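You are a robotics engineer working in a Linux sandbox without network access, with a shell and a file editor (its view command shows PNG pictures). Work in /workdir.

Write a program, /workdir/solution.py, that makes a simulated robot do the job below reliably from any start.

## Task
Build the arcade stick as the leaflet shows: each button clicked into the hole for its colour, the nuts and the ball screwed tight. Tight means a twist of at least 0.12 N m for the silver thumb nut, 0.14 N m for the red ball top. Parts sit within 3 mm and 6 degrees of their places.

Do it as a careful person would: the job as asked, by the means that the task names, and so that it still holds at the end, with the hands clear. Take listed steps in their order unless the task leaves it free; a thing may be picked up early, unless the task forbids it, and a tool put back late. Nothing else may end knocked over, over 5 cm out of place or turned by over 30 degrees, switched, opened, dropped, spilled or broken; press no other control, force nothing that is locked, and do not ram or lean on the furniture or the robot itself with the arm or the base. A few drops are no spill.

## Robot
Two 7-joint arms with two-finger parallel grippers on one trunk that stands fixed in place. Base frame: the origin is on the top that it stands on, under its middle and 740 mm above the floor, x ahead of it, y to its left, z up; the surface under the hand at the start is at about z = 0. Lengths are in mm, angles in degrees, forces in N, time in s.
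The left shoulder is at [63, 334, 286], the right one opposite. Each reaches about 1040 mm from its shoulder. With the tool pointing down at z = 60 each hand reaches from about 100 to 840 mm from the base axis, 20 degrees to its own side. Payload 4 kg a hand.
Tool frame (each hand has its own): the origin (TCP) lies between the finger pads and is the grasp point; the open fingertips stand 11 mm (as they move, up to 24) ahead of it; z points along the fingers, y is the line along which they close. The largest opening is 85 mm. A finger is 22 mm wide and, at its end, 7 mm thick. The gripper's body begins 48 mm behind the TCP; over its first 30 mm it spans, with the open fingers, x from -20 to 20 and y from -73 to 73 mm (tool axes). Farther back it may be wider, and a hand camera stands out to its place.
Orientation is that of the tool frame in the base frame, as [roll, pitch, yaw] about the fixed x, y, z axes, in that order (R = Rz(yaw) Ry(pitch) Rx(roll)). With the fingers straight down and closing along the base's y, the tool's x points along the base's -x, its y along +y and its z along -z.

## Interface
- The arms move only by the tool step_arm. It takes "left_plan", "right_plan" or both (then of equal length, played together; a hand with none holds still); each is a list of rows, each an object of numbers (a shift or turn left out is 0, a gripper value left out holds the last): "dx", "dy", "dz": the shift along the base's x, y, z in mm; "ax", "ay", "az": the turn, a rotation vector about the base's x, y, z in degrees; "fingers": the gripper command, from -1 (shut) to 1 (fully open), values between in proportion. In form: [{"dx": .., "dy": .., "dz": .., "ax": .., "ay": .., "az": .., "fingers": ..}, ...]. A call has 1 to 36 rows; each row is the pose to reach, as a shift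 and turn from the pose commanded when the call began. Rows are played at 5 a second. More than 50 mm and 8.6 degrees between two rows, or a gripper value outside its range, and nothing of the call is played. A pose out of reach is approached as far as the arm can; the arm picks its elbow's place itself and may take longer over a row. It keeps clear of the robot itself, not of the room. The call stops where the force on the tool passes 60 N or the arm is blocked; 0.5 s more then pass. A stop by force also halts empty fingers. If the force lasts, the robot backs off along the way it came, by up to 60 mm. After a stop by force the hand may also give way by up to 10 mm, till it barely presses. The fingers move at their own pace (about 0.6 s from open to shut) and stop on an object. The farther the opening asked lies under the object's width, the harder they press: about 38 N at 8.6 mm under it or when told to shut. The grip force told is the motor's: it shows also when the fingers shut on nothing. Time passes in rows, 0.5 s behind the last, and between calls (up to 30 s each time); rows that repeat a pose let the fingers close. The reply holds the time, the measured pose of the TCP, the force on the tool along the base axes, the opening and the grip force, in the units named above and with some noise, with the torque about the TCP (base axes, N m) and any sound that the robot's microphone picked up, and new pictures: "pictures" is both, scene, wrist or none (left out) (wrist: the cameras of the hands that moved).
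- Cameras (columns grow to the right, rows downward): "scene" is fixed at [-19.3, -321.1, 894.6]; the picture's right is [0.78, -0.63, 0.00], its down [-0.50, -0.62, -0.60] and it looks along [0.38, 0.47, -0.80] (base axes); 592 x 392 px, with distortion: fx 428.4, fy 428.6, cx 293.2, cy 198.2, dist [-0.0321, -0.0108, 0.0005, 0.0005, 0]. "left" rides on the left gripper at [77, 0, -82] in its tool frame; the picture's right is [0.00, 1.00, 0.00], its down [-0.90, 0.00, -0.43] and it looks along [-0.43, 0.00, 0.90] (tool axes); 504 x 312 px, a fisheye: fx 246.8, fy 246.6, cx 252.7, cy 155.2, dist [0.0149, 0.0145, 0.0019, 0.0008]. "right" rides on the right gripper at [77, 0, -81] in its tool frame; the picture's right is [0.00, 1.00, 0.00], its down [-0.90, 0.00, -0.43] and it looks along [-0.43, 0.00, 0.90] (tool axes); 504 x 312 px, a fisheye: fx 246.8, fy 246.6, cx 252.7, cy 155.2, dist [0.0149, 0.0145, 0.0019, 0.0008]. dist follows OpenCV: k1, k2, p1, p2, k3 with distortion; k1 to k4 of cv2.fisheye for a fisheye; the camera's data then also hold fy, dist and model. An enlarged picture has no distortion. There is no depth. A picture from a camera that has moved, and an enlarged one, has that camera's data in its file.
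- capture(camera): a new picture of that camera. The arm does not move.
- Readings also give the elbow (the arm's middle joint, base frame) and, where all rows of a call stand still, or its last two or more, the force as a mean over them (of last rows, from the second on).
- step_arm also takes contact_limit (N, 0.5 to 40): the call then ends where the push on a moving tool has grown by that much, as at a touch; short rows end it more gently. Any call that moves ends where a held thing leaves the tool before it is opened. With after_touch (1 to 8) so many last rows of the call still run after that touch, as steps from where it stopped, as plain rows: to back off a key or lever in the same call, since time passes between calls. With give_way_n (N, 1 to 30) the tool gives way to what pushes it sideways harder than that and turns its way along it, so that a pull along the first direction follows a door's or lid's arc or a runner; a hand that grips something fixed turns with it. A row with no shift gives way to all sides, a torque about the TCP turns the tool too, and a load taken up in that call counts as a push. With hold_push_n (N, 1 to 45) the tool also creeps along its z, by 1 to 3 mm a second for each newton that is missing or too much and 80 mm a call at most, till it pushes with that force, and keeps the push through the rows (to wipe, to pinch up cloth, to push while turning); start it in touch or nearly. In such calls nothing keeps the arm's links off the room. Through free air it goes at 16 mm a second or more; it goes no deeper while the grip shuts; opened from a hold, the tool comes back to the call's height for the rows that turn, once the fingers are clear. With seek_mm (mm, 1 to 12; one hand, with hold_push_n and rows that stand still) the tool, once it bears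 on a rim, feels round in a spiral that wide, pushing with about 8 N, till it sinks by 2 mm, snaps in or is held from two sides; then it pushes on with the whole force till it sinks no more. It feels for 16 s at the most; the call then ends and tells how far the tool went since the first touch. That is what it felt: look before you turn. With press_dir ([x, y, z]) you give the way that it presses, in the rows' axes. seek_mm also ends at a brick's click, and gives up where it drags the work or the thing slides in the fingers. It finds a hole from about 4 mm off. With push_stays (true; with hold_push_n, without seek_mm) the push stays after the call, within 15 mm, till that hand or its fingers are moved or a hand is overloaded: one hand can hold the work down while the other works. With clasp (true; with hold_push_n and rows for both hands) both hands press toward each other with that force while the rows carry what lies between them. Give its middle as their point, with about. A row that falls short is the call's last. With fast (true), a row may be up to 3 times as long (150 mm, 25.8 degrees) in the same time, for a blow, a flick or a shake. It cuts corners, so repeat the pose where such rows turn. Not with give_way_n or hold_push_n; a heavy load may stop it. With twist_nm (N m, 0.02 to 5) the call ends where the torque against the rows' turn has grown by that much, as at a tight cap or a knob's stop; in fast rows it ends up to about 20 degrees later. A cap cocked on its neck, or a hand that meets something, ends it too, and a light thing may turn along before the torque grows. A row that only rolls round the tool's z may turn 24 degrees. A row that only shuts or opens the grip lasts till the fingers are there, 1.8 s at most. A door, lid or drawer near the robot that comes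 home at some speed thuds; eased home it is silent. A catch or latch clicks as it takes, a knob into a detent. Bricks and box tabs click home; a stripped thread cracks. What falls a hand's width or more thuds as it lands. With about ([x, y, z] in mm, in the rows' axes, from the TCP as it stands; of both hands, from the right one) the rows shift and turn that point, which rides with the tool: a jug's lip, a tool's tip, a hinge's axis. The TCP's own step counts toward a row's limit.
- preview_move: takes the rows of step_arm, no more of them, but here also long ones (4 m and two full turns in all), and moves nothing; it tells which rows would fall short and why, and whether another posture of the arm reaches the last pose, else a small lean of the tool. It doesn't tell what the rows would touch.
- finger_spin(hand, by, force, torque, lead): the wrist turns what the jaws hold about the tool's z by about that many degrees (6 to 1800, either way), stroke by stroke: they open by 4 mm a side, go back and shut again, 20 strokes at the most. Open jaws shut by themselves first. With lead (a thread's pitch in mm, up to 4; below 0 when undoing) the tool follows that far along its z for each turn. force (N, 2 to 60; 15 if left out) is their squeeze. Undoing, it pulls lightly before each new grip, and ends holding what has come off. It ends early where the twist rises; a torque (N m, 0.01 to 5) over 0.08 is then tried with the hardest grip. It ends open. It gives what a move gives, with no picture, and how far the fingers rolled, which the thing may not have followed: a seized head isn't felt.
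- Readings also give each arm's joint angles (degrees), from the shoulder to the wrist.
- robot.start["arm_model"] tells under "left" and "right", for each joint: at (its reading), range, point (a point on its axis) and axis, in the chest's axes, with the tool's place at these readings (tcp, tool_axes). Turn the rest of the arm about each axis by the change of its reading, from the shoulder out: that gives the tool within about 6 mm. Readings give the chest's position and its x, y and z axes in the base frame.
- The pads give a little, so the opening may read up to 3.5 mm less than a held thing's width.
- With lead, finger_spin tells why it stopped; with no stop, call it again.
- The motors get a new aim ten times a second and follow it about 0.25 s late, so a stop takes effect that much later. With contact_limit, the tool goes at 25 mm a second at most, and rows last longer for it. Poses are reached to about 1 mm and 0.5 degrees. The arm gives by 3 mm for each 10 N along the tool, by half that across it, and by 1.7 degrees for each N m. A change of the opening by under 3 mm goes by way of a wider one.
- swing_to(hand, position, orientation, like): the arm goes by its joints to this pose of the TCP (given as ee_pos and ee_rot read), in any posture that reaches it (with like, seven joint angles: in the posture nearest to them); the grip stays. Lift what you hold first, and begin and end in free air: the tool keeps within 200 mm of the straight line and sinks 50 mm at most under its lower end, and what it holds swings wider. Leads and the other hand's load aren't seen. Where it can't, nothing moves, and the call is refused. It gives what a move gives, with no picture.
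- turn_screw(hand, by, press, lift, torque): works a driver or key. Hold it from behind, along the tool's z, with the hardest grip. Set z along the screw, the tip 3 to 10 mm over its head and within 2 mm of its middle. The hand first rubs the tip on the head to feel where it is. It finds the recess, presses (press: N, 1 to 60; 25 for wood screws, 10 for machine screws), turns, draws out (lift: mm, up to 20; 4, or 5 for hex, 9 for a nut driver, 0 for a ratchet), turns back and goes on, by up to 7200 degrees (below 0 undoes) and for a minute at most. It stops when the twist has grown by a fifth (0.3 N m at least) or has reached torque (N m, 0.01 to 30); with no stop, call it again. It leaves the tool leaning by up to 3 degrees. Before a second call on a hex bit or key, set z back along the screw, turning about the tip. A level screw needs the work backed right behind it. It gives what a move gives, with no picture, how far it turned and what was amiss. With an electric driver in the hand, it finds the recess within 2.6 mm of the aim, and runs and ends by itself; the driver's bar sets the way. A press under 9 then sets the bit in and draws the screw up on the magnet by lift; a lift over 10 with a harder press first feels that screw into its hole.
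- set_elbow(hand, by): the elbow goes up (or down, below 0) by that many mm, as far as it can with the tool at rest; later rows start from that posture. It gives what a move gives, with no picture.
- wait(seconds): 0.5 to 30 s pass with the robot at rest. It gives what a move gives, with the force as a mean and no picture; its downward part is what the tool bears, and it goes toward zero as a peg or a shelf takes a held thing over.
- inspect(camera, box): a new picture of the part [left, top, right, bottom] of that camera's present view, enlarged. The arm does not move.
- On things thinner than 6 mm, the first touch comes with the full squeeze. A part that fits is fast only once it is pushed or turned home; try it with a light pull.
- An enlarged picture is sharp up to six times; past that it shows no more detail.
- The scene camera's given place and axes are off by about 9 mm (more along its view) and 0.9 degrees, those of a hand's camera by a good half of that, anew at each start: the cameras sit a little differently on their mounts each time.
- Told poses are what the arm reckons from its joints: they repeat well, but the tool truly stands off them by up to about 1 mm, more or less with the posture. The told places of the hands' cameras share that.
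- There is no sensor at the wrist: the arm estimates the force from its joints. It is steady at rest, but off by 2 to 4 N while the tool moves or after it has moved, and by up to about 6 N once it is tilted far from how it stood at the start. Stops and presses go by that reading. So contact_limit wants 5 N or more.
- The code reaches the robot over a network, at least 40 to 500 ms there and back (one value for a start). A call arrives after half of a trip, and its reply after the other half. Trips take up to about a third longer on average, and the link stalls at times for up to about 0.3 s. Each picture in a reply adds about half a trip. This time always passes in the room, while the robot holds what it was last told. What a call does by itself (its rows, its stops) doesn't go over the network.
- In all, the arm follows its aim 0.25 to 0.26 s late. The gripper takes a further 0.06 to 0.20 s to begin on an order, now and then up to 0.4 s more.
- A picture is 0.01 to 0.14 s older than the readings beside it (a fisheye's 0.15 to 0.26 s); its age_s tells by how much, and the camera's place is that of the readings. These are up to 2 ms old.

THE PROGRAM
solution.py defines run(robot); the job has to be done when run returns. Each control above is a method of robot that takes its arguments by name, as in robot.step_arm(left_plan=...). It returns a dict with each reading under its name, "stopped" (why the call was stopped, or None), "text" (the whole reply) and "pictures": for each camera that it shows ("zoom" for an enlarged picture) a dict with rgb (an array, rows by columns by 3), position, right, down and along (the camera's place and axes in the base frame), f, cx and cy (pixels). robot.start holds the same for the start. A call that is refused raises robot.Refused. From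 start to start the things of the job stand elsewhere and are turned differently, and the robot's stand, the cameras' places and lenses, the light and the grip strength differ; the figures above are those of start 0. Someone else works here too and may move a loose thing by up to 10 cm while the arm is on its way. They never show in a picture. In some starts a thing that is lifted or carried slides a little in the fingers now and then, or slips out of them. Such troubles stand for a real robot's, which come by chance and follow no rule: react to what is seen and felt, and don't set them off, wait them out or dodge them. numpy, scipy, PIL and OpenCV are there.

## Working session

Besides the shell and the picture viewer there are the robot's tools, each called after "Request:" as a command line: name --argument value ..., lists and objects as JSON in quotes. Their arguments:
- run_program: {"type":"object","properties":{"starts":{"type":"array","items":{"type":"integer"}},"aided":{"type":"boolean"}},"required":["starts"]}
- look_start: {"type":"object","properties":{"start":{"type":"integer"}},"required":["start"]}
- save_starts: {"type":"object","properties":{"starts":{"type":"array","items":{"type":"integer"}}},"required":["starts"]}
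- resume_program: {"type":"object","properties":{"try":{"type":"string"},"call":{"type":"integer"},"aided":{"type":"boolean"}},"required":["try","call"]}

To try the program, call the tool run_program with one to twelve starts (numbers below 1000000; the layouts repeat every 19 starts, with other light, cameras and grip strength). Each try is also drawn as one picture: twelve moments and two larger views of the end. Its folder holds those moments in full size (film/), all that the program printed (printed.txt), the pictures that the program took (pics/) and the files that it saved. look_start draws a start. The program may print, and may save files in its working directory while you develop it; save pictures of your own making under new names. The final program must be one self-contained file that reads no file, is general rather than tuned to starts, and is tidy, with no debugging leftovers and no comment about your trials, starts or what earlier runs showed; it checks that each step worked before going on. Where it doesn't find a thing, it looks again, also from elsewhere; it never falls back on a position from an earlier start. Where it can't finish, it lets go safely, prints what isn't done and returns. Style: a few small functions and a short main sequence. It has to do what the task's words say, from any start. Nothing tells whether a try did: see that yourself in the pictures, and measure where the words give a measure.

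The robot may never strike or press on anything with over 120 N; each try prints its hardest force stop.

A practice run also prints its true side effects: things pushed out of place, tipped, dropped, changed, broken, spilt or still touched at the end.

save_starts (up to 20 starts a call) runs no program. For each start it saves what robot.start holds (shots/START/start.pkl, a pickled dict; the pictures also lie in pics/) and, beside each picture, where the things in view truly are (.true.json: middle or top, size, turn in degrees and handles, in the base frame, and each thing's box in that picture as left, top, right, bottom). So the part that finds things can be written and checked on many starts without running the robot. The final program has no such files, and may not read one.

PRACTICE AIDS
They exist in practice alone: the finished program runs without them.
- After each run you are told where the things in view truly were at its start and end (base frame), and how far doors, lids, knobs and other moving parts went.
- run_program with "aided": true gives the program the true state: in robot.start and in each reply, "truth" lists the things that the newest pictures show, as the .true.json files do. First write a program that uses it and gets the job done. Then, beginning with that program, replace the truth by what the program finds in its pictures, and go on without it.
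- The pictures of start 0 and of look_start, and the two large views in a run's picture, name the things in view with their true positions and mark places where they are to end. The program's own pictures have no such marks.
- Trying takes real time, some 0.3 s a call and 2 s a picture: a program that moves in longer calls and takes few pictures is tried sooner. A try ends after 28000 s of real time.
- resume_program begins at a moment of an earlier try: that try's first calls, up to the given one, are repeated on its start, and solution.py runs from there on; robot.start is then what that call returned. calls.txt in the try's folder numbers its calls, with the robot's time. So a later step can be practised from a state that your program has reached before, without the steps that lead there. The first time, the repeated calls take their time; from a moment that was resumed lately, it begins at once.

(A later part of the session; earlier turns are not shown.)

```bash
cd /workdir && ls && wc -l dev/*.py && cat dev/debug.py && cat dev/x_drop.py
```

```text
__pycache__
dev
dev_bak1
dev_bak2
dev_bak3
dev_bak4
pics
runs
shots
solution.py
start0
tmp
    61 dev/base.py
    33 dev/base2.py
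   104 dev/debug.py
    28 dev/e1.py
    66 dev/e2.py
    19 dev/e3.py
    60 dev/e4.py
    62 dev/e5.py
    73 dev/e6.py
    31 dev/e7.py
    35 dev/e8.py
    16 dev/e9.py
     4 dev/ed.py
    31 dev/fit0.py
    30 dev/lib.py
     6 dev/mont.py
     1 dev/nospin.py
   147 dev/s1_geometry.py
   168 dev/s2_view.py
   111 dev/s3_kit.py
   129 dev/s4_table.py
   211 dev/s5_hand.py
   157 dev/s6_bench.py
   159 dev/s7_panel.py
   340 dev/s8_parts.py
    55 dev/s9_main.py
    22 dev/vis0.py
    29 dev/x_drop.py
  2188 total


# ---- development only
import pickle as _pk, time as _tm, traceback as _tb, sys as _sys
np.set_printoptions(suppress=True, linewidth=200, precision=2)
_SHOTS = []
_LOG = open('log.txt', 'w')
def log(*a): print(*a, file=_LOG, flush=True)
def xy(p): return np.round(np.r_[p[:3, 3], turn_of(p)], 2)
_SKIP = ('call', 'play', '<listcomp>', '<genexpr>', '<lambda>', 'enlarge', 'run', '_run', '<module>', '_run_code', '_run_module_as_main', 'f', 'w', 'look', 'move', 'persist', 'build')
def _chain(n=3):
    fr = _sys._getframe(1); chain = []
    while fr and len(chain) < n:
        if fr.f_code.co_name not in _SKIP and fr.f_code.co_name[0] != '_' and fr.f_code.co_filename == _chain.__code__.co_filename: chain.append(fr.f_code.co_name)
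        fr = fr.f_back
    return '<'.join(chain)
class _Spy:
    def __init__(s, robot):
        if 'left' not in robot.start.get('pictures', {}) or 'right' not in robot.start['pictures']:
            robot.start['pictures'] = {h: robot.capture(camera=h)['pictures'][h] for h in SIDE}
        s.r = robot; s.start = robot.start; s.Refused = robot.Refused; s.n = 0; s.hands = {}; s.truth = None; s.lasth = 'left'
    def __getattr__(s, name):
        def f(**kw):
            try: r = getattr(s.r, name)(**kw)
            except s.Refused as e: s.n += 1; log('#%d REFUSED' % s.n, _chain(), kw, e); raise
            s.n += 1; tag = _chain()
            if r.get('truth'): s.truth = r['truth']
            if name == 'inspect':
                p = dict(r['pictures']['zoom']); p['tag'] = tag; p['hand'] = kw['camera']; p['call'] = s.n
                h = s.hands[kw['camera']]
                p['mount'] = h.camera.mount.copy(); p['white'] = h.camera.white; p['tool'] = h.pose; p['opening'] = h.opening; p['truth'] = r.get('truth')
                p['jpg'] = cv2.imencode('.png', p.pop('rgb'))[1]
                _SHOTS.append(p); log('#%d shot %d' % (s.n, len(_SHOTS) - 1), tag)
            elif name == 'preview_move':
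                if 'every row is in reach' not in r['text']: log('#%d PREVIEW' % s.n, r['text'][:400].replace('\n', ' | '))
            elif 'time' in r:
                h = kw.get('hand') or ('left' if 'left_plan' in kw else 'right' if 'right_plan' in kw else s.lasth); s.lasth = h
                std = ('time', 'stopped', 'text', 'pictures', 'truth', 'chest position', 'chest axes')
                extra = {k: v for k, v in r.items() if k not in std and not k.startswith(('left_', 'right_', 'stopped in')) and 'joints allow' not in k and not k.startswith('hardest press')}
                j = r[h + '_joint angles']
                log('#%d' % s.n, tag, h[0], 't', r['time'], r[h + '_ee_pos'], r[h + '_ee_rot'], 'F', r[h + '_force'], 'w', r[h + '_gripper_width'], r[h + '_grip_force'], 'e', np.round(r[h + '_elbow']).astype(int).tolist(), 'j3', round(j[2]), 'j7', round(j[6]), ('STOP ' + r['stopped'][:130]) if r['stopped'] else '', extra or '')
            return r
        return f
_hand_init = Hand.__init__
def _hi(self, robot, name, readings):
    _hand_init(self, robot, name, readings); robot.hands[name] = self
Hand.__init__ = _hi
_view_init = View.__init__
def _vi(self, picture, camera, blanks):
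    _view_init(self, picture, camera, blanks); _SHOTS[-1]['blanks'] = blanks
View.__init__ = _vi
def _wrap(name, show):
    g = globals()[name]
    def w(*a, **k):
        r = g(*a, **k); t = show(r, *a, **k)
        if t: log('   ', name, _chain(2), t)
        return r
    globals()[name] = w
_wrap('align', lambda r, views, shape, pose, free, *a, **k: _chain(1) not in ('fit_mount', 'pinpoint') and '%s q%.2f d%s' % (xy(r[0]), r[1], xy(np.linalg.inv(pose) @ r[0])[list(free)]))
_wrap('search_near', lambda r, *a, **k: _chain(1) not in ('fit_mount', 'pinpoint') and '%s s%.2f' % (xy(r[0])[[0, 1, 2, 5]], r[1]))
_wrap('search_plate', lambda r, *a, **k: r[1] > 0.6 and '%s s%.2f' % (xy(r[0])[[0, 1, 2, 5]], r[1]))
_wrap('fit_mount', lambda r, views, *a: '%s q%.2f mount %s' % (xy(r[0]), r[1], xy(views[0].camera.mount)))
_wrap('lies_on', lambda r, p, c: '%s %s' % (r, xy(np.linalg.inv(c) @ p)))
_wrap('lower', lambda r, hand, goal, kind: '%s %s off %s' % (kind.name, r, hand.point - goal[:3, 3]))
_wrap('colour_of', lambda r, views, kind, p, pale: len(views) == 1 and r != kind.colour and 'COLOUR %s' % r)
_ts = Bench.take_stock
def _take_stock(self, views, panel):
    _ts(self, views, panel); log('    STOCK', len(self.loose), ' '.join('%s(%d,%d,%d)' % (p.kind.name[:3], *p.point) for p in self.loose)); np.save('relief.npy', self.relief.astype(np.int16))
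Bench.take_stock = _take_stock
_sb = Setback.__init__
def _si(self, *a): _sb(self, *a); log('!! SETBACK', _chain(), *a)
Setback.__init__ = _si
_pick = pick
def pick(bench, hand, part, bound, attempt):
    log('== PICK', part.kind.name, part.point, hand.name, attempt); return _pick(bench, hand, part, bound, attempt)
_wrap('pinpoint', lambda r, views, kind, *a: '%s %s s%.2f' % (kind.name, r[0], r[1]))
_wrap('find_lie', lambda r, views, kind, p: len(views) == 2 and '%s s%.2f tilt %d at %s hd %d' % (kind.name, r[0], r[1], apply(r[2], kind.height / 2 * UP), heading_of(r[2])))
_st = Bench.strays
def _strays(self, views, kind):
    r = _st(self, views, kind); log('    STRAYS', kind.name, [np.round(p[:2]).tolist() for p in r[:4]]); return r
Bench.strays = _strays
_wrap('pick_fallen', lambda r, bench, hand, *a: 'lean %d foot %s' % (hand.grasp.lean, hand.grasp.foot))
_wrap('choose_grip', lambda r, *a: r.lean and 'LEAN')
_wrap('click', lambda r, bench, hand, part: 'z %.1f' % (hand.point[2] - bench.case[2, 3] - 10 - tip_reach(0)))
_CK = {}
_persist = persist
def persist(bench, step, *a, **k):
    if bench.relief is not None:
        n = bench.hands[0].robot.n
        _CK[n] = dict(cams=[(h.camera.mount, h.camera.white, h.parked) for h in bench.hands], case=bench.case, done=list(bench.done), relief=cv2.imencode('.png', bench.relief.astype(np.uint16))[1].tobytes(),
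                      loose=[(p.kind.name, p.point) for p in bench.loose], fitted=[(p.kind.name, p.point) for p in bench.fitted])
        log('== STEP', n, step.__name__, a and (a[0].kind.name, a[0].point[:2]))
    return _persist(bench, step, *a, **k)
_build = build
def build(bench):
    global _BENCH
    _BENCH = bench; _build(bench)
_run = run
def run(robot):
    t0 = _tm.time()
    try: _run(_Spy(robot))
    except Exception:
        log(_tb.format_exc()); print(_tb.format_exc()[-600:])
    _pk.dump(_SHOTS, open('shots.pkl', 'wb')); _pk.dump(_CK, open('ck.pkl', 'wb')); log('real', _tm.time() - t0, 'cpu', _tm.process_time())

def _regain(bench, kind, attempt):
    if bench.last_seen is not None:
        point, bench.last_seen = bench.last_seen, None
        recover(bench, kind, look_around(bench, point))
    if kind in bench.missed():
        raise Setback('still missed')
    bench.last_seen = None

def build(bench):
    for hand in sorted(bench.hands, key=lambda hand: abs(hand.point[1])):
        bench.stand_ready(hand)
    _persist(bench, mount_panel, attempts=4)
    spy = bench.hands[0].robot
    for kind in [NUT, NUT, NUT, BUTTONS[0], BUTTONS[0], BUTTONS[1], BUTTONS[2], BUTTONS[3], SLEEVE]:
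        try:
            part = next(p for p in bench.loose if p.kind is kind)
            hand = min(hands_for(bench, part.kind, part.point), key=lambda h: h.parked)
            pick(bench, hand, part, [], 0)
            if kind in (NUT, SLEEVE):
                hand.move(hand.aim @ frame(turn=(0, 45, 0)))
            hand.load, hand.grasp = np.empty((0, 3)), None
            hand.grip(OPEN)
            log('== DROP', part.kind.name, part.point, len(_SHOTS)); t0 = hand.readings['time']
            _persist(bench, _regain, kind, attempts=3)
            log('== REGAINED', hand.readings['time'] - t0); print('regained', kind.name)
        except (Setback, Unfinished) as e:
            log('== LOST', e); print('lost', kind.name); bench.fitted.append(Part(kind, bench.seats(kind)[0]))
            free_hands(bench); bench.last_seen = None
```

```bash
cd /workdir && cat dev/s8_parts.py
```

```text
# ---------------------------------------------------------------- the loose parts

WRISTS = range(-165, 166, 15)
Grip = namedtuple("Grip", "kind foot lean")     # the foot's place in the tool's frame, and the tool's lean


def usual_grip(kind, lean, room=TALL):
    """The grip for a part with this much room under its foot."""
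    tips = tool_pose((max(kind.tips, 0.5 - room) + lean / 8) * UP, 0, lean)
    return Grip(kind, apply(np.linalg.inv(tips), (0, 0, 0)) + tip_reach(kind.width) * UP, lean)


def holding(grip, foot, heading):
    """The tool's pose when the part's foot is at this point."""
    return tool_pose(foot, heading, grip.lean) @ frame(-grip.foot)


def hands_for(bench, kind, point):
    return [hand for hand in bench.hands if hand.reaches(point + (kind.tips + 23) * UP)]


def headings(bench, hand, grip, foot):
    """The cost and the heading of clearly different ways to hold a part at a place, the freest first."""
    clash, options, distinct = bench.clash(), [], []
    on_panel = foot[2] > 20
    points = hull(grip.kind.width + (6 if on_panel else 14))
    for wrist in WRISTS:
        heading = heading_of(hand.stance(foot, wrist))
        pose = holding(grip, foot, heading)
        if hand.attains(pose):
            sight = on_panel * gap((pose @ CAMERA_IN_TOOL)[:3, 3], bench.case[:3, 3])
            options.append((clash(apply(pose, points)) + 0.2 * sight + 0.1 * abs(wrist - hand.wrist(hand.pose)), heading))
    for cost, heading in sorted(options):
        if all(abs(wrap(heading - taken)) > 25 for _, taken in distinct):
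            distinct.append((cost, heading))
    return distinct


def least_cost(bench, hand, grip, foot):
    return min(headings(bench, hand, grip, foot), default=(1e6,))[0]


def choose_grip(bench, hand, kind, places, attempt):
    """An upright or a leaning grip, whichever is freer at these places; the other one after two failures."""
    grips = [usual_grip(kind, lean, places[0][2]) for lean in (0, 12)]
    grips.sort(key=lambda grip: 6 * grip.lean + sum(least_cost(bench, hand, grip, foot) for foot in places))
    return grips[attempt % 4 == 2]


def approach(bench, hand, grip, foot, attempt=0):
    """Travels to over a place with the freest turn of the wrist, and returns the heading."""
    for _, heading in headings(bench, hand, grip, foot)[attempt % 2:][:6]:
        try:
            bench.travel(hand, hand.over(holding(grip, foot, heading)))
        except NoWay:
            continue
        if hand.can_move(holding(grip, foot, heading)):
            return heading
    raise Setback(f"the {hand.name} hand finds no way down")


def close_views(bench, hand, kind, point):
    return bench.views_round(hand, point + kind.height / 2 * UP, [(0, 150, -60), (0, 150, 60)], 50)


def find_level(bench, hand, part):
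    """Tells from two sides whether a part stands on the table or on the holder."""
    kind, point = part
    point, score = pinpoint(close_views(bench, hand, kind, point), kind, [(*point[:2], foot) for foot in kind.feet])
    if score < 0.65:
        bench.refuted.append(part)
        raise Setback(f"the {kind.name} is not where it was")
    return Part(kind, point)


def confirm(bench, hand, part):
    """Takes a close look at a part, and returns its exact place."""
    seen = identify(hand.look(part.point + part.kind.height / 2 * UP, 36), part)
    if seen is None:
        bench.refuted.append(part)
        raise Setback(f"the {part.kind.name} is not where it was")
    if seen.kind is not part.kind:
        bench.loose = [other for other in bench.loose if other.kind is not seen.kind] + [seen]
        raise Setback(f"what looked like a {part.kind.name} is a {seen.kind.name}")
    return seen.point


def seize(hand, kind, pose, width):
    """Shuts the fingers, which stand on either side of a part at this pose."""
    hand.grip(0)
    if abs(hand.opening - width + 0.5) > 3:
        hand.release(width + 14)
        raise Setback(f"the fingers did not close on a {kind.name}")
    corners = np.vstack([circle(z * UP, kind.ring[0])[::4] for z in (0, kind.height)])
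    hand.load = apply(np.linalg.inv(hand.pose) @ pose, corners)


def pick(bench, hand, part, bound_for, attempt):
    """Lifts a part off the table, with a grip that also suits the places it is bound for."""
    kind = part.kind
    bench.forget(part)
    bench.last_seen = part.point
    if len(kind.feet) > 1:
        part = find_level(bench, hand, part)
    grip = choose_grip(bench, hand, kind, [part.point, *bound_for], attempt)
    heading = approach(bench, hand, grip, part.point, attempt)
    over_top = kind.height - kind.tips
    hand.descend(raised(holding(grip, part.point, heading), max(over_top + 20, 48 - kind.tips)), opening=kind.width + 14)
    point = confirm(bench, hand, part)
    hand.descend(raised(holding(grip, point, heading), over_top + 6))
    hand.descend(holding(grip, point, heading), step=4)
    grip = grip._replace(foot=apply(np.linalg.inv(hand.pose), point) * (1, 0, 1))
    seize(hand, kind, frame(point), kind.width)
    hand.grasp = grip
    hand.rise()


def check_load(hand):
    """Looks whether the part still sits in the fingers where it was gripped."""
    kind = hand.grasp.kind
    held = frame(apply(hand.pose, hand.grasp.foot), heading_of(hand.pose) * UP)
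    view = hand.look(held[:3, 3] + kind.height / 2 * UP, 32, at_load=True)
    slides = np.array([hand.pose[:3, :2] @ (x, y) for x in np.arange(-12, 12.1, 0.5) for y in np.arange(-3, 3.1, 0.5)])
    pose, support = search_near([view], kind.shape, held, slides, 0.8)
    slid = abs((pose - held)[:3, 3] @ hand.pose[:3, 0]) > 4.5 and support > 0.6 * kind.par
    if slid or abs(hand.opening - kind.width + 0.5) > 3:
        raise Setback(f"the {kind.name} has shifted in the fingers")


def lower(hand, goal, kind):
    """Lowers the held part into its seat, feeling for the way if it meets a rim. Returns whether it is in."""
    hand.descend(raised(goal, kind.entry - kind.rest + 8))
    hand.move(raised(goal, -2), step=2.5, contact_limit=7)
    for feel in ({}, {"seek_mm": 4}):
        if hand.point[2] > goal[2, 3] + 2.5:
            hand.press(10, **feel)
    return hand.point[2] < goal[2, 3] + 2.5 and gap(hand.point, goal[:3, 3]) < 7


def insert(bench, hand, seat):
    """Puts the held part into a seat, and lets go of it."""
    kind = hand.grasp.kind
    for retry in range(4):
        foot = apply(bench.case, seat + kind.rest * UP)
        heading = approach(bench, hand, hand.grasp, foot, retry)
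        bench.last_seen = foot
        check_load(hand)
        check_panel(bench, hand)
        if lower(hand, holding(hand.grasp, apply(bench.case, seat + kind.rest * UP), heading), kind):
            hand.release(kind.width + 6)
            bench.last_seen = None
            return
        hand.rise()
    raise Setback(f"the {kind.name} does not go in")


def click(bench, hand, part):
    """Presses a button, which stands in its hole under the hand, home with the shut fingertips."""
    goal = hand.aim.copy()
    goal[:3, 3] = apply(bench.case, part.point + (part.kind.home + part.kind.height) * UP) - tip_reach(0) * goal[:3, 2]
    hand.move(raised(goal, 15), step=8)
    hand.grip(0)
    hand.move(raised(goal, -3), step=2.5, contact_limit=10)
    hand.press(18)
    if abs(hand.point[2] - goal[2, 3]) > 3:
        raise Setback(f"the {part.kind.name} does not go home")


def is_seated(bench, hand, part):
    """Whether a look from where the hand is shows a part in its seat, home or not."""
    check_panel(bench, hand)
    kind, pose = part.kind, bench.case @ frame(part.point)
    view = hand.look(apply(pose, max(kind.home, 0) * UP), 40)
    shifts = np.vstack([grid(2.5, 0.5) + height * UP for height in np.arange(0, kind.rest - kind.home + 1)])
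    return search_near([view], fitted_shape(kind), pose, shifts, 0.8)[1] > 0.7 * kind.par


def put_down(bench, hand, takers):
    """Sets the held part down on a free spot that these hands reach, and returns the spot."""
    grip, clash = hand.grasp, bench.clash()
    room = np.vstack([circle((0, 0, z), radius) for radius, z in ((1, 3), (20, 3), (40, 3), (65, 40), (100, 100))])
    costs = {tuple(spot): clash(spot + room) + 0.2 * gap(spot, hand.point) for spot in grid(300, 15) + (300, 80, 0)
             if all(taker.reaches(spot + 40 * UP) for taker in takers)}
    spot = np.array(min(spread(sorted(costs, key=costs.get), 45)[:25],
                        key=lambda spot: costs[spot] + least_cost(bench, hand, grip, np.array(spot))))
    heading = approach(bench, hand, grip, spot)
    bench.last_seen = spot
    hand.descend(raised(holding(grip, spot, heading), 18))
    hand.move(raised(holding(grip, spot, heading), -6), step=2, contact_limit=6)
    hand.release(hand.opening + 14)
    hand.rise(OPEN)
    return spot


# ---------------------------------------------------------------- parts that have gone astray

def fallen_grasps(kind, tilt, pose):
    """Ways to take a fallen part: the tool's pose, the width between the fingers, and how far that can right it.

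    The hand rights a part by leaning forwards. A grasp from another side only serves to get it into the open.
    """
    for turn, lean in product(range(0, 360, 30 if tilt == 180 else 90), (20, 8, -8)):
        endwise = tilt < 180 and turn % 180
        width = kind.height if endwise else kind.width
        point = apply(pose, (kind.height if endwise else kind.tips + kind.ring[1]) / 2 * UP)
        depth = min(point[2] - 1 - abs(lean) / 5, 8)
        tool = tool_pose(point, heading_of(pose) + turn, lean) @ frame((depth - tip_reach(width)) * UP)
        yield tool, width, lean, min(tilt, lean + 62) * (tilt == 180 or not turn)


def pick_fallen(bench, hand, kind, tilt, pose):
    """Lifts a fallen part, with a grip that puts it down as near to upright as the wrist allows."""
    clash = bench.clash()
    options = [(clash(apply(tool, hull(width + 8))) - 2 * gain + 0.1 * abs(hand.wrist(tool)), tool, width, lean - gain)
               for tool, width, lean, gain in fallen_grasps(kind, tilt, pose) if hand.attains(tool)]
    if not options:
        raise Setback(f"the fallen {kind.name} is out of reach")
    _, tool, width, lean = min(options, key=lambda option: option[0])
    bench.travel(hand, hand.over(tool))
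    hand.descend(raised(tool, 45), opening=width + 10)
    hand.descend(tool, step=4)
    seize(hand, kind, pose, width)
    up, middle = tool_pose((0, 0, 0), 0, lean)[2, :3], hand.load.mean(0)
    hand.grasp = Grip(kind, middle + up * ((hand.load - middle) @ up).min(), lean)
    hand.rise()


def stand_up(bench, kind, point):
    """Looks closely for a part at a place, and turns it until it stands upright."""
    for turns in range(5):
        hand = min(hands_for(bench, kind, point), key=lambda hand: hand.parked, default=None)
        if hand is None:
            return
        score, tilt, pose = find_lie(close_views(bench, hand, kind, point), kind, point)
        if score > 0.72 and not tilt:
            bench.loose.append(Part(kind, pose[:3, 3]))
        elif score > 0.72:
            bench.last_seen = point
            pick_fallen(bench, hand, kind, tilt, pose)
            point = put_down(bench, hand, [hand])
            continue
        elif turns:
            break
        return
    raise Setback(f"the {kind.name} does not stay upright")


def recover(bench, kind, views):
    """Searches views for the parts that are missed. One of this kind may have fallen over, and is stood up."""
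    count = len(bench.loose)
    bench.take_stock(views, bench.panel)
    if kind.tilts:
        for part in bench.loose[count:]:
            if part.kind is kind:
                bench.forget(part)
                stand_up(bench, kind, part.point)
        for point in bench.strays(views, kind)[:3] if kind in bench.missed() else []:
            if kind in bench.missed():
                stand_up(bench, kind, point)


def look_around(bench, point):
    """Views of the surroundings of a place."""
    hand = next(hand for hand in bench.hands if not hand.parked)
    wrist = np.clip(hand.wrist(hand.pose), -165, 165)
    return [bench.view_from(hand, point * (1, 1, 0) + 80 * towards(angle) + 290 * UP, wrist, point, 170)
            for angle in (180, 60, -60)]


# ---------------------------------------------------------------- fitting the parts

def fetch(bench, kind, foot, attempt):
    """Gets a part of this kind into a hand that reaches the place, and returns that hand."""
    if bench.last_seen is not None:
        point, bench.last_seen = bench.last_seen, None
        recover(bench, kind, look_around(bench, point))
    if not any(part.kind is kind for part in bench.loose):
        recover(bench, kind, survey(bench, attempt + 1))
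    takers = hands_for(bench, kind, foot)
    options = [(hand, part) for part in bench.loose if part.kind is kind for hand in hands_for(bench, kind, part.point)]
    if not options:
        raise Setback(f"no {kind.name} is to be seen within reach")
    hand, part = min(options, key=lambda pair: (pair[0] not in takers, pair[0].parked,
                                                len(hands_for(bench, kind, pair[1].point))))
    if hand not in takers:
        pick(bench, hand, part, [], attempt)
        hand, part = takers[0], Part(kind, put_down(bench, hand, bench.hands))
    pick(bench, hand, part, [foot], attempt)
    return hand


def visit(bench, hand, part, attempt):
    """Takes an empty hand to over a seat. Returns the grip and the heading for working there."""
    foot = apply(bench.case, part.point + part.kind.rest * UP)
    grip = choose_grip(bench, hand, part.kind, [foot], attempt)
    heading = approach(bench, hand, grip, foot, attempt)
    check_panel(bench, hand)
    return grip, heading


def fit(bench, part, attempt):
    """Fills a seat. After a setback it first looks whether the part has got there all the same."""
    kind, foot = part.kind, apply(bench.case, part.point + part.kind.rest * UP)
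    hand = min(hands_for(bench, kind, foot), key=lambda hand: hand.parked, default=None)
    if hand is None:
        raise Unfinished(f"the seat of a {kind.name} is out of reach")
    if not (bench.tried is part and visit(bench, hand, part, 0) and is_seated(bench, hand, part)):
        hand = fetch(bench, kind, foot, attempt)
        bench.tried = part
        insert(bench, hand, part.point)
    if kind in BUTTONS:
        click(bench, hand, part)
    hand.rise(OPEN)
    if not is_seated(bench, hand, part):
        bench.last_seen = foot
        raise Setback(f"the {kind.name} is not in its place")
    bench.fitted.append(part)
    bench.last_seen = None


def tighten(bench, part, attempt):
    """Screws a part down until it is tight. Short strokes with the farther arm keep camera and elbow clear."""
    kind, (lead, torque) = part.kind, part.kind.thread
    foot = apply(bench.case, part.point)
    hand = max(hands_for(bench, kind, foot), key=lambda hand: gap(hand.shoulder, foot))
    grip, heading = visit(bench, hand, part, attempt)
    start = holding(grip, apply(bench.case, part.point + (kind.home + 1.5) * UP), heading) @ frame(turn=-30 * UP)
    hand.descend(raised(start, kind.height + 10), opening=kind.width + 10)
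    hand.descend(start, step=4)
    for _ in range(50):
        stopped = hand.call("finger_spin", hand=hand.name, by=60, force=25, torque=torque, lead=lead)["stopped"]
        if stopped:
            break
        hand.move(start)
    hand.rise(OPEN)
    if "rose to the torque" not in (stopped or ""):
        raise Setback(f"the {kind.name} did not come tight")
    if not is_seated(bench, hand, part):
        raise Setback(f"the {kind.name} is not in its place")
```

```bash
cd /workdir && cat dev/s5_hand.py dev/s6_bench.py
```

```text
# ---------------------------------------------------------------- arms

SIDE = {"left": 1, "right": -1}
OPEN = 85.0
UPPER_ARM, FOREARM, WRIST = 420.8, 314.4, 309.5
CRUISE = 170.0          # a height of the TCP at which anything held clears the work
CAMERA_IN_TOOL = frame((76.8, 0, -82.1), (0, -25.5, 0)) @ frame(turn=(0, 0, 90))


def tip_reach(opening):
    """How far the fingertips stand ahead of the TCP; the fingers swing on parallel links."""
    return np.sqrt(57.0 ** 2 - (opening / 2 - 5.5) ** 2) - 33.0


def finger_corners(opening):
    """The corners of each finger in the tool's frame."""
    profile = [(12, 0, 0), (12, 9, 0), (12, 0, 38), (18, 36, 55)]
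    return [[(x, side * (opening / 2 + out), tip_reach(opening) + 1 - up) for half, out, up in profile
             for x in (-half, half)] for side in (1, -1)]


def hull(opening):
    """Points on the outside of the fingers, the gripper's body, its camera and the wrist."""
    profile = [(0, 0), (7, 0), (15, 10), (24, 25), (32, 40), (38, 55)]
    fingers = [(x, side * min(opening / 2 + out, 73), tip_reach(opening) - up)
               for out, up in profile for x in (-11, 0, 11) for side in (1, -1)]
    body = [(x, y, -80) for x in (-30, 0, 30) for y in (-70, -45, 0, 45, 70)]
    camera = [(x, y, -66) for x in (55, 78, 100) for y in (-25, 0, 25)]
    return np.vstack([fingers, body, camera] + [rim((0, 0, z), 48, count=12)[:, :3] for z in (-130, -250)])


def plumb(pose):
    """Where the TCP would be if the tool hung straight down from the wrist of this pose."""
    return apply(pose, -WRIST * UP) - WRIST * UP


def euler(axes, angles):
    return Rotation.from_euler(axes, angles, degrees=True)


def row(shift=(0, 0, 0), turn=(0, 0, 0)):
    return dict(zip(("dx", "dy", "dz", "ax", "ay", "az"), map(float, (*shift, *turn))))


class Hand:
    """One arm with its gripper and camera. Both hands share one dict of readings."""

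    def __init__(self, robot, name, readings):
        self.robot, self.name, self.readings = robot, name, readings
        self.shoulder = np.add(robot.start["chest position"], [*robot.start["arm_model"][name]["point"][0][:2], 0])
        self.lens = robot.start["pictures"][name]
        self.camera = SimpleNamespace(mount=np.eye(4), white=np.ones(3, np.float32))
        self.aim = self.pose
        self.load = np.empty((0, 3))      # the corners of what it holds, in the tool's frame
        self.grasp = None                 # how it holds a loose part
        self.parked = False

    def call(self, control, **arguments):
        reply = getattr(self.robot, control)(**arguments)
        self.readings.update(reply)
        self.aim = self.pose
        if len(self.load) and self.opening < 4:
            self.load, self.grasp = np.empty((0, 3)), None
            raise Setback(f"the {self.name} hand lost what it held")
        return reply

    def read(self, what):
        return self.readings[f"{self.name}_{what}"]

    @property
    def pose(self):
        pose = frame(self.read("ee_pos"))
        pose[:3, :3] = euler("xyz", self.read("ee_rot")).as_matrix()
        return pose

    @property
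    def point(self):
        return self.pose[:3, 3]

    @property
    def opening(self):
        return self.read("gripper_width")

    def ceiling(self, point):
        """The greatest height of the TCP over this place, fingers down."""
        return np.sqrt(max(731 ** 2 - gap(point, self.shoulder) ** 2, 0)) - 24

    def reaches(self, point):
        """Whether the TCP gets to this point from above, without the elbow leaning out backwards."""
        nearest = max(np.sqrt(max(246 ** 2 - (point[2] + 24) ** 2, 0)), 165 + 0.4 * point[2])
        return gap(point, self.shoulder) > nearest and self.ceiling(point) > max(point[2], 135)

    def attains(self, pose):
        """Whether the hand gets down to this pose, with the wrist clear of its stops and of the walls."""
        low, high = self.posture(pose)[4:], self.posture(self.over(pose))[4:]
        return (self.reaches(plumb(pose)) and abs(plumb(pose)[1]) < 490
                and (np.abs([low, high, high - low]) < (150, 115, 165)).all())

    def posture(self, pose):
        """The seven angles of the arm at a pose: elbow up, and drawn in from the side, where a wall may stand."""
        wrist, side = apply(pose, -WRIST * UP) - self.shoulder, SIDE[self.name]
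        azimuth = bearing(wrist) - side * np.clip(side * bearing(wrist) + 5, 0, 30)
        ahead = wrist @ towards(azimuth)
        cosine = (wrist @ wrist + UPPER_ARM ** 2 - FOREARM ** 2) / (2 * UPPER_ARM * np.hypot(ahead, wrist[2]))
        pitch = np.degrees(np.arctan2(ahead, wrist[2]) - np.arccos(min(cosine, 1)))
        forearm = euler("ZY", (azimuth, pitch)).inv().apply(wrist) - UPPER_ARM * UP
        elbow = bearing(forearm), np.degrees(np.arccos(unit(forearm)[2]))
        rest = (euler("ZY", (azimuth, pitch)) * euler("ZY", elbow)).inv() * Rotation.from_matrix(pose[:3, :3] * (-1, -1, 1))
        return np.r_[azimuth, pitch, elbow, rest.as_euler("ZYZ", degrees=True)]

    def wrist(self, pose):
        """The last joint's angle at a pose, anticlockwise from above."""
        return -self.posture(pose)[6]

    def stance(self, point, wrist):
        return tool_pose(point, wrist - self.wrist(tool_pose(point, 0)))

    def over(self, pose):
        """The pose for travelling, straight over this one."""
        return raised(pose, min(CRUISE - pose[2, 3], self.ceiling(plumb(pose)) - plumb(pose)[2]))

    def sweep(self, start, goal, points):
        """Where points of the tool pass in a swing."""
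        angles = np.linspace(self.posture(start), self.posture(goal), 20)
        upper_arm = euler("ZYZ", angles[:, :3])
        forearm = upper_arm * euler("YZ", angles[:, 3:5])
        tool = forearm * euler("YZ", angles[:, 5:] + (0, 180))
        wrist = self.shoulder + upper_arm.apply(UPPER_ARM * UP) + forearm.apply(FOREARM * UP)
        return wrist[:, None] + (points + WRIST * UP) @ tool.inv().as_matrix()

    def swing(self, goal):
        """Goes to a pose by the joints, so that the elbow's place is known."""
        side = SIDE[self.name]
        like = self.posture(goal) * (-side, 1, side, 1, side, 1, side)
        angles = Rotation.from_matrix(goal[:3, :3]).as_euler("xyz", degrees=True)
        try:
            stopped = self.call("swing_to", hand=self.name, position=goal[:3, 3].tolist(), orientation=angles.tolist(),
                                like=like.tolist())["stopped"]
        except self.robot.Refused as refusal:
            raise NoWay(f"no way for the {self.name} arm: {refusal}") from None
        if stopped:
            raise Setback(stopped)

    def play(self, rows, **options):
        """Plays rows and keeps track of the commanded pose; returns whether they were played to the end."""
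        last = [rows[-1].get(key, 0) for key in ("dx", "dy", "dz", "ax", "ay", "az")]
        aim = frame(self.aim[:3, 3] + last[:3], last[3:]) @ frame(turn=turn_of(self.aim))
        ended = not self.call("step_arm", **{f"{self.name}_plan": rows}, **options)["stopped"]
        if ended and "hold_push_n" not in options:
            self.aim = aim
        return ended

    def way_to(self, goal):
        return goal[:3, 3] - self.aim[:3, 3], turn_of(goal @ np.linalg.inv(self.aim))

    def can_move(self, goal):
        preview = self.robot.preview_move(**{f"{self.name}_plan": [row(*self.way_to(goal))]})
        return "would fall short" not in preview["text"]

    def move(self, goal, step=30.0, opening=None, **options):
        """Goes to a nearby pose along a straight line; returns whether the way was free."""
        shift, turn = self.way_to(goal)
        count = min(int(max(np.linalg.norm(shift) / step, np.linalg.norm(turn) / 8)) + 1, 36)
        rows = [row(share * shift, share * turn) for share in np.arange(1, count + 1) / count]
        if opening is not None:
            rows[0]["fingers"] = 2 * opening / OPEN - 1
        free = self.play(rows, **options)
        lag = np.linalg.inv(self.aim) @ self.pose
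        trust = 0.3 if np.linalg.norm(lag[:3, 3]) < 2 and np.linalg.norm(turn_of(lag)) < 1 else 1
        self.aim = self.aim @ frame(trust * lag[:3, 3], trust * turn_of(lag))
        return free

    def descend(self, goal, step=5.0, opening=None):
        """Goes down where nothing should be in the way, ready to stop at a touch."""
        if not self.move(goal, step, opening, contact_limit=10):
            raise Setback(f"the {self.name} hand met something on its way down")

    def rise(self, opening=None):
        """Goes straight up to the height for travelling, gently at first."""
        if self.point[2] < self.over(self.aim)[2, 3] - 15:
            self.move(raised(self.aim, 15), step=6)
            self.move(self.over(self.aim))
        if opening:
            self.grip(opening)

    def press(self, force, **options):
        self.play([row()] * 3, hold_push_n=force, press_dir=[0, 0, -1], **options)

    def grip(self, opening):
        self.play([{"fingers": 2 * opening / OPEN - 1}])

    def release(self, opening):
        self.load, self.grasp = np.empty((0, 3)), None
        self.grip(opening)

    def look(self, point, radius, at_load=False):
        """An enlarged picture of everything within the radius of a point."""
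        x, y, z = apply(np.linalg.inv(self.pose @ CAMERA_IN_TOOL), point)
        middle = self.lens["f"] * np.arctan2(np.hypot(x, y), z) * unit(np.array([x, y]))
        return self.enlarge(middle, self.lens["f"] * np.arctan2(radius, np.linalg.norm([x, y, z])), at_load)

    def enlarge(self, middle, half, at_load=False):
        size = np.array(self.lens["rgb"].shape[1::-1])
        halves = np.minimum(max(half, 30), size / 2)
        middle = np.clip(np.add(middle, (self.lens["cx"], self.lens["cy"])), halves, size - halves)
        box = [int(round(edge)) for edge in (*(middle - halves), *(middle + halves))]
        blanks = finger_corners(self.opening) + ([self.load] if len(self.load) and not at_load else [])
        picture = self.robot.inspect(camera=self.name, box=box)["pictures"]["zoom"]
        return View(picture, self.camera, [apply(self.pose, corners) for corners in blanks])


# ---------------------------------------------------------------- the work place

def plate_corners(margin=0):
    return [(x * (125 + margin), y * (85 + margin), 0) for x, y in ((1, 1), (-1, 1), (-1, -1), (1, -1))]


def on_plate(pose, point):
    return (np.abs(apply(np.linalg.inv(pose), point)[:2]) < (130, 90)).all()


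def cells_of(points):
    return np.round((np.asarray(points)[..., :2] - CELLS[0, 0, :2]) / CELL).astype(np.int32)


def paint(heights, corners, height):
    cv2.fillConvexPoly(heights, cells_of(corners), float(height))


class Bench:
    """Both hands, and all that is known of the things on the table."""

    def __init__(self, robot):
        readings = dict(robot.start)
        self.hands = [Hand(robot, name, readings) for name in SIDE]
        self.relief = None                  # for each cell, a height above which the air is free
        self.case = self.panel = None       # the pose of the panel's top: when seated, and now
        self.loose, self.fitted = [], []    # parts on the table; parts in the panel, in its frame
        self.refuted = []                   # sightings that a close look did not bear out
        self.last_seen = None               # where to search for a part that has gone astray
        self.tried = None                   # the part and the seat that a hand last set out for
        self.done = []

    def seats(self, kind):
        """The seats that still wait for a part of this kind."""
        return [np.array([*seat, 0.0]) for seat in kind.seats
                if not any(part.kind is kind and gap(part.point, seat) < 1 for part in self.fitted)]

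    def take_relief(self, views, panel):
        """Learns where there is free air from views that show the panel at this pose."""
        self.relief = np.min([relief_of(view) for view in views], 0)
        paint(self.relief, apply(self.case, plate_corners(15)), 0)
        paint(self.relief, apply(panel, plate_corners(15)), PANEL_ON_RAILS - PANEL_THICKNESS)

    def missed(self):
        """The kind of each part that is still needed and whose place is not known."""
        return [kind for kind in KINDS for _ in self.seats(kind)[sum(part.kind is kind for part in self.loose):]]

    def is_vacant(self, point, room):
        """Whether a point is off the case, and this far from the known parts."""
        return not on_plate(self.case, point) and all(gap(point, part.point) > room for part in self.loose)

    def take_stock(self, views, panel):
        """Adds the upright parts that are still missed from views that show the panel at this pose."""
        def credible(score, part):
            doubted = any(kind is part.kind and gap(point, part.point) < 12 for kind, point in self.refuted)
            return self.is_vacant(part.point, 26) and not on_plate(panel, part.point) and (score > 0.93 or not doubted)

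        wanted = self.missed()
        found = sightings(views, [kind for kind in KINDS if kind in wanted])
        self.loose += share_out([sighting for sighting in found if credible(*sighting)], wanted)
        for kind, point in self.loose:
            paint(self.relief, circle(point, kind.ring[0] + 14), 0)

    def strays(self, views, kind):
        """The places where the views show what may be a fallen part of this kind, the likeliest first."""
        points = [point for point in rings(views, kind.width / 2, kind.width / 2 - 2, 0.25) if self.is_vacant(point, 15)]
        lies = sorted((find_lie(views, kind, point) for point in spread(points, 14)[:6 * len(views)]), key=lambda lie: -lie[0])
        points = [apply(pose, kind.height / 2 * UP) * (1, 1, 0) for score, _, pose in lies if score > 0.6]
        return spread([point for point in points if self.is_vacant(point, 15)], 14)

    def forget(self, part):
        self.loose = [other for other in self.loose if other is not part]

    def solids(self):
        """The outline and the height of each known thing."""
        top = self.case[2, 3]
        solids = [(apply(pose, plate_corners()), pose[2, 3]) for pose in (self.case, self.panel)]
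        solids += [(circle(apply(self.case, (*LEVER, 0)), 7), top + 42), (circle((0, 0, 0), 35), TALL)]
        solids += [(circle(apply(self.case, (*stud, 0)), 3), top + 12) for stud in STUDS]
        solids += [(circle(hand.shoulder, 70), TALL) for hand in self.hands]
        solids += [(circle(point, kind.ring[0]), point[2] + kind.height) for kind, point in self.loose]
        return solids + [(circle(apply(self.case, point), radius), top + kind.home + height)
                         for kind, point in self.fitted for radius, height in (kind.ring, (kind.ring[0] - 4, kind.height))]

    def clash(self):
        """A measure of how far points reach into things. Known things weigh more than the rough relief."""
        known = np.zeros_like(self.relief)
        for corners, height in sorted(self.solids(), key=lambda solid: solid[1]):
            paint(known, corners, height)
        other = cv2.morphologyEx(self.relief, cv2.MORPH_CLOSE, np.ones((7, 7)))
        margin = cv2.getStructuringElement(cv2.MORPH_ELLIPSE, (5, 5))
        maps = [cv2.GaussianBlur(cv2.dilate(heights, margin), (0, 0), blur) for heights, blur in ((known, 1.5), (other, 4))]

        def measure(points):
            columns, rows = np.clip(cells_of(points), 0, np.array(known.shape[::-1]) - 1).reshape(-1, 2).T
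            depths = [np.clip(heights[rows, columns] - points[..., 2].ravel(), 0, 15).sum() for heights in maps]
            return 4 * depths[0] + depths[1]
        return measure

    def route(self, hand, goal):
        """The poses to swing through to a goal: a point between is added if the direct way is not clear."""
        if self.relief is None:
            return [goal]
        clash, points, start = self.clash(), np.vstack([hull(hand.opening), hand.load]), hand.pose

        def cost(way):
            return sum(clash(hand.sweep(a, b, points)) + 0.3 * np.linalg.norm(a[:3, 3] - b[:3, 3]) + 50
                       + abs(hand.wrist(a) - hand.wrist(b)) for a, b in zip([start] + way, way))

        ways = [[goal]]
        if clash(hand.sweep(start, goal, points)) > 50:
            between = np.vstack([grid(240, 60) + (360, 100 * SIDE[hand.name], height) for height in (CRUISE, 260)])
            ways += [[hand.stance(point, wrist), goal] for point in filter(hand.reaches, between)
                     for wrist in (hand.wrist(start), hand.wrist(goal))]
        return min(ways, key=cost)

    def travel(self, hand, goal):
        self.call_up(hand)
        for pose in self.route(hand, goal):
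            hand.swing(pose)

    def stand_ready(self, hand):
        """Takes a hand high over its own half of the table."""
        ready = hand.stance(np.array([360.0, 200 * SIDE[hand.name], 380]), np.clip(hand.wrist(hand.pose), -165, 165))
        if np.linalg.norm(ready[:3, 3] - hand.point) > 20:
            for pose in [ready] if hand.parked else self.route(hand, ready):
                hand.swing(pose)
        hand.parked = False

    def call_up(self, hand):
        """Gives the table over to this hand: the other arm goes up out of the way."""
        for other in self.hands:
            if other is not hand and not other.parked:
                self.stand_ready(other)
                azimuth = -8 * SIDE[other.name]
                perch = frame(other.shoulder + 420 * towards(azimuth) + 435 * UP, azimuth * UP)
                other.swing(perch @ frame(turn=(0, -45, 0)) @ tool_pose((0, 0, 0), other.wrist(other.pose) + 180))
                other.parked = True
        if hand.parked:
            self.stand_ready(hand)

    def view_from(self, hand, station, wrist, target, radius):
        """A view of a target from the free pose nearest to a station."""
        clash, points = self.clash(), np.vstack([hull(hand.opening), hand.load])
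        points_near = sorted(filter(hand.reaches, grid(250, 25) + station), key=lambda point: gap(point, station))
        poses = [hand.stance(point, wrist) for point in points_near[:80]]
        if not poses:
            raise Setback(f"the {hand.name} hand cannot get a view")
        self.travel(hand, min(poses, key=lambda pose: clash(apply(pose, points)) + gap(pose[:3, 3], station)))
        return hand.look(target, radius)

    def views_round(self, hand, target, stations, radius):
        """Views of a target from over it; each station is a way ahead of it, a height and a turn of the wrist."""
        order = -1 if hand.wrist(hand.pose) > (stations[0][2] + stations[-1][2]) / 2 else 1
        return [self.view_from(hand, target + (ahead, 0, height), wrist, target, radius)
                for ahead, height, wrist in stations[::order]]
```

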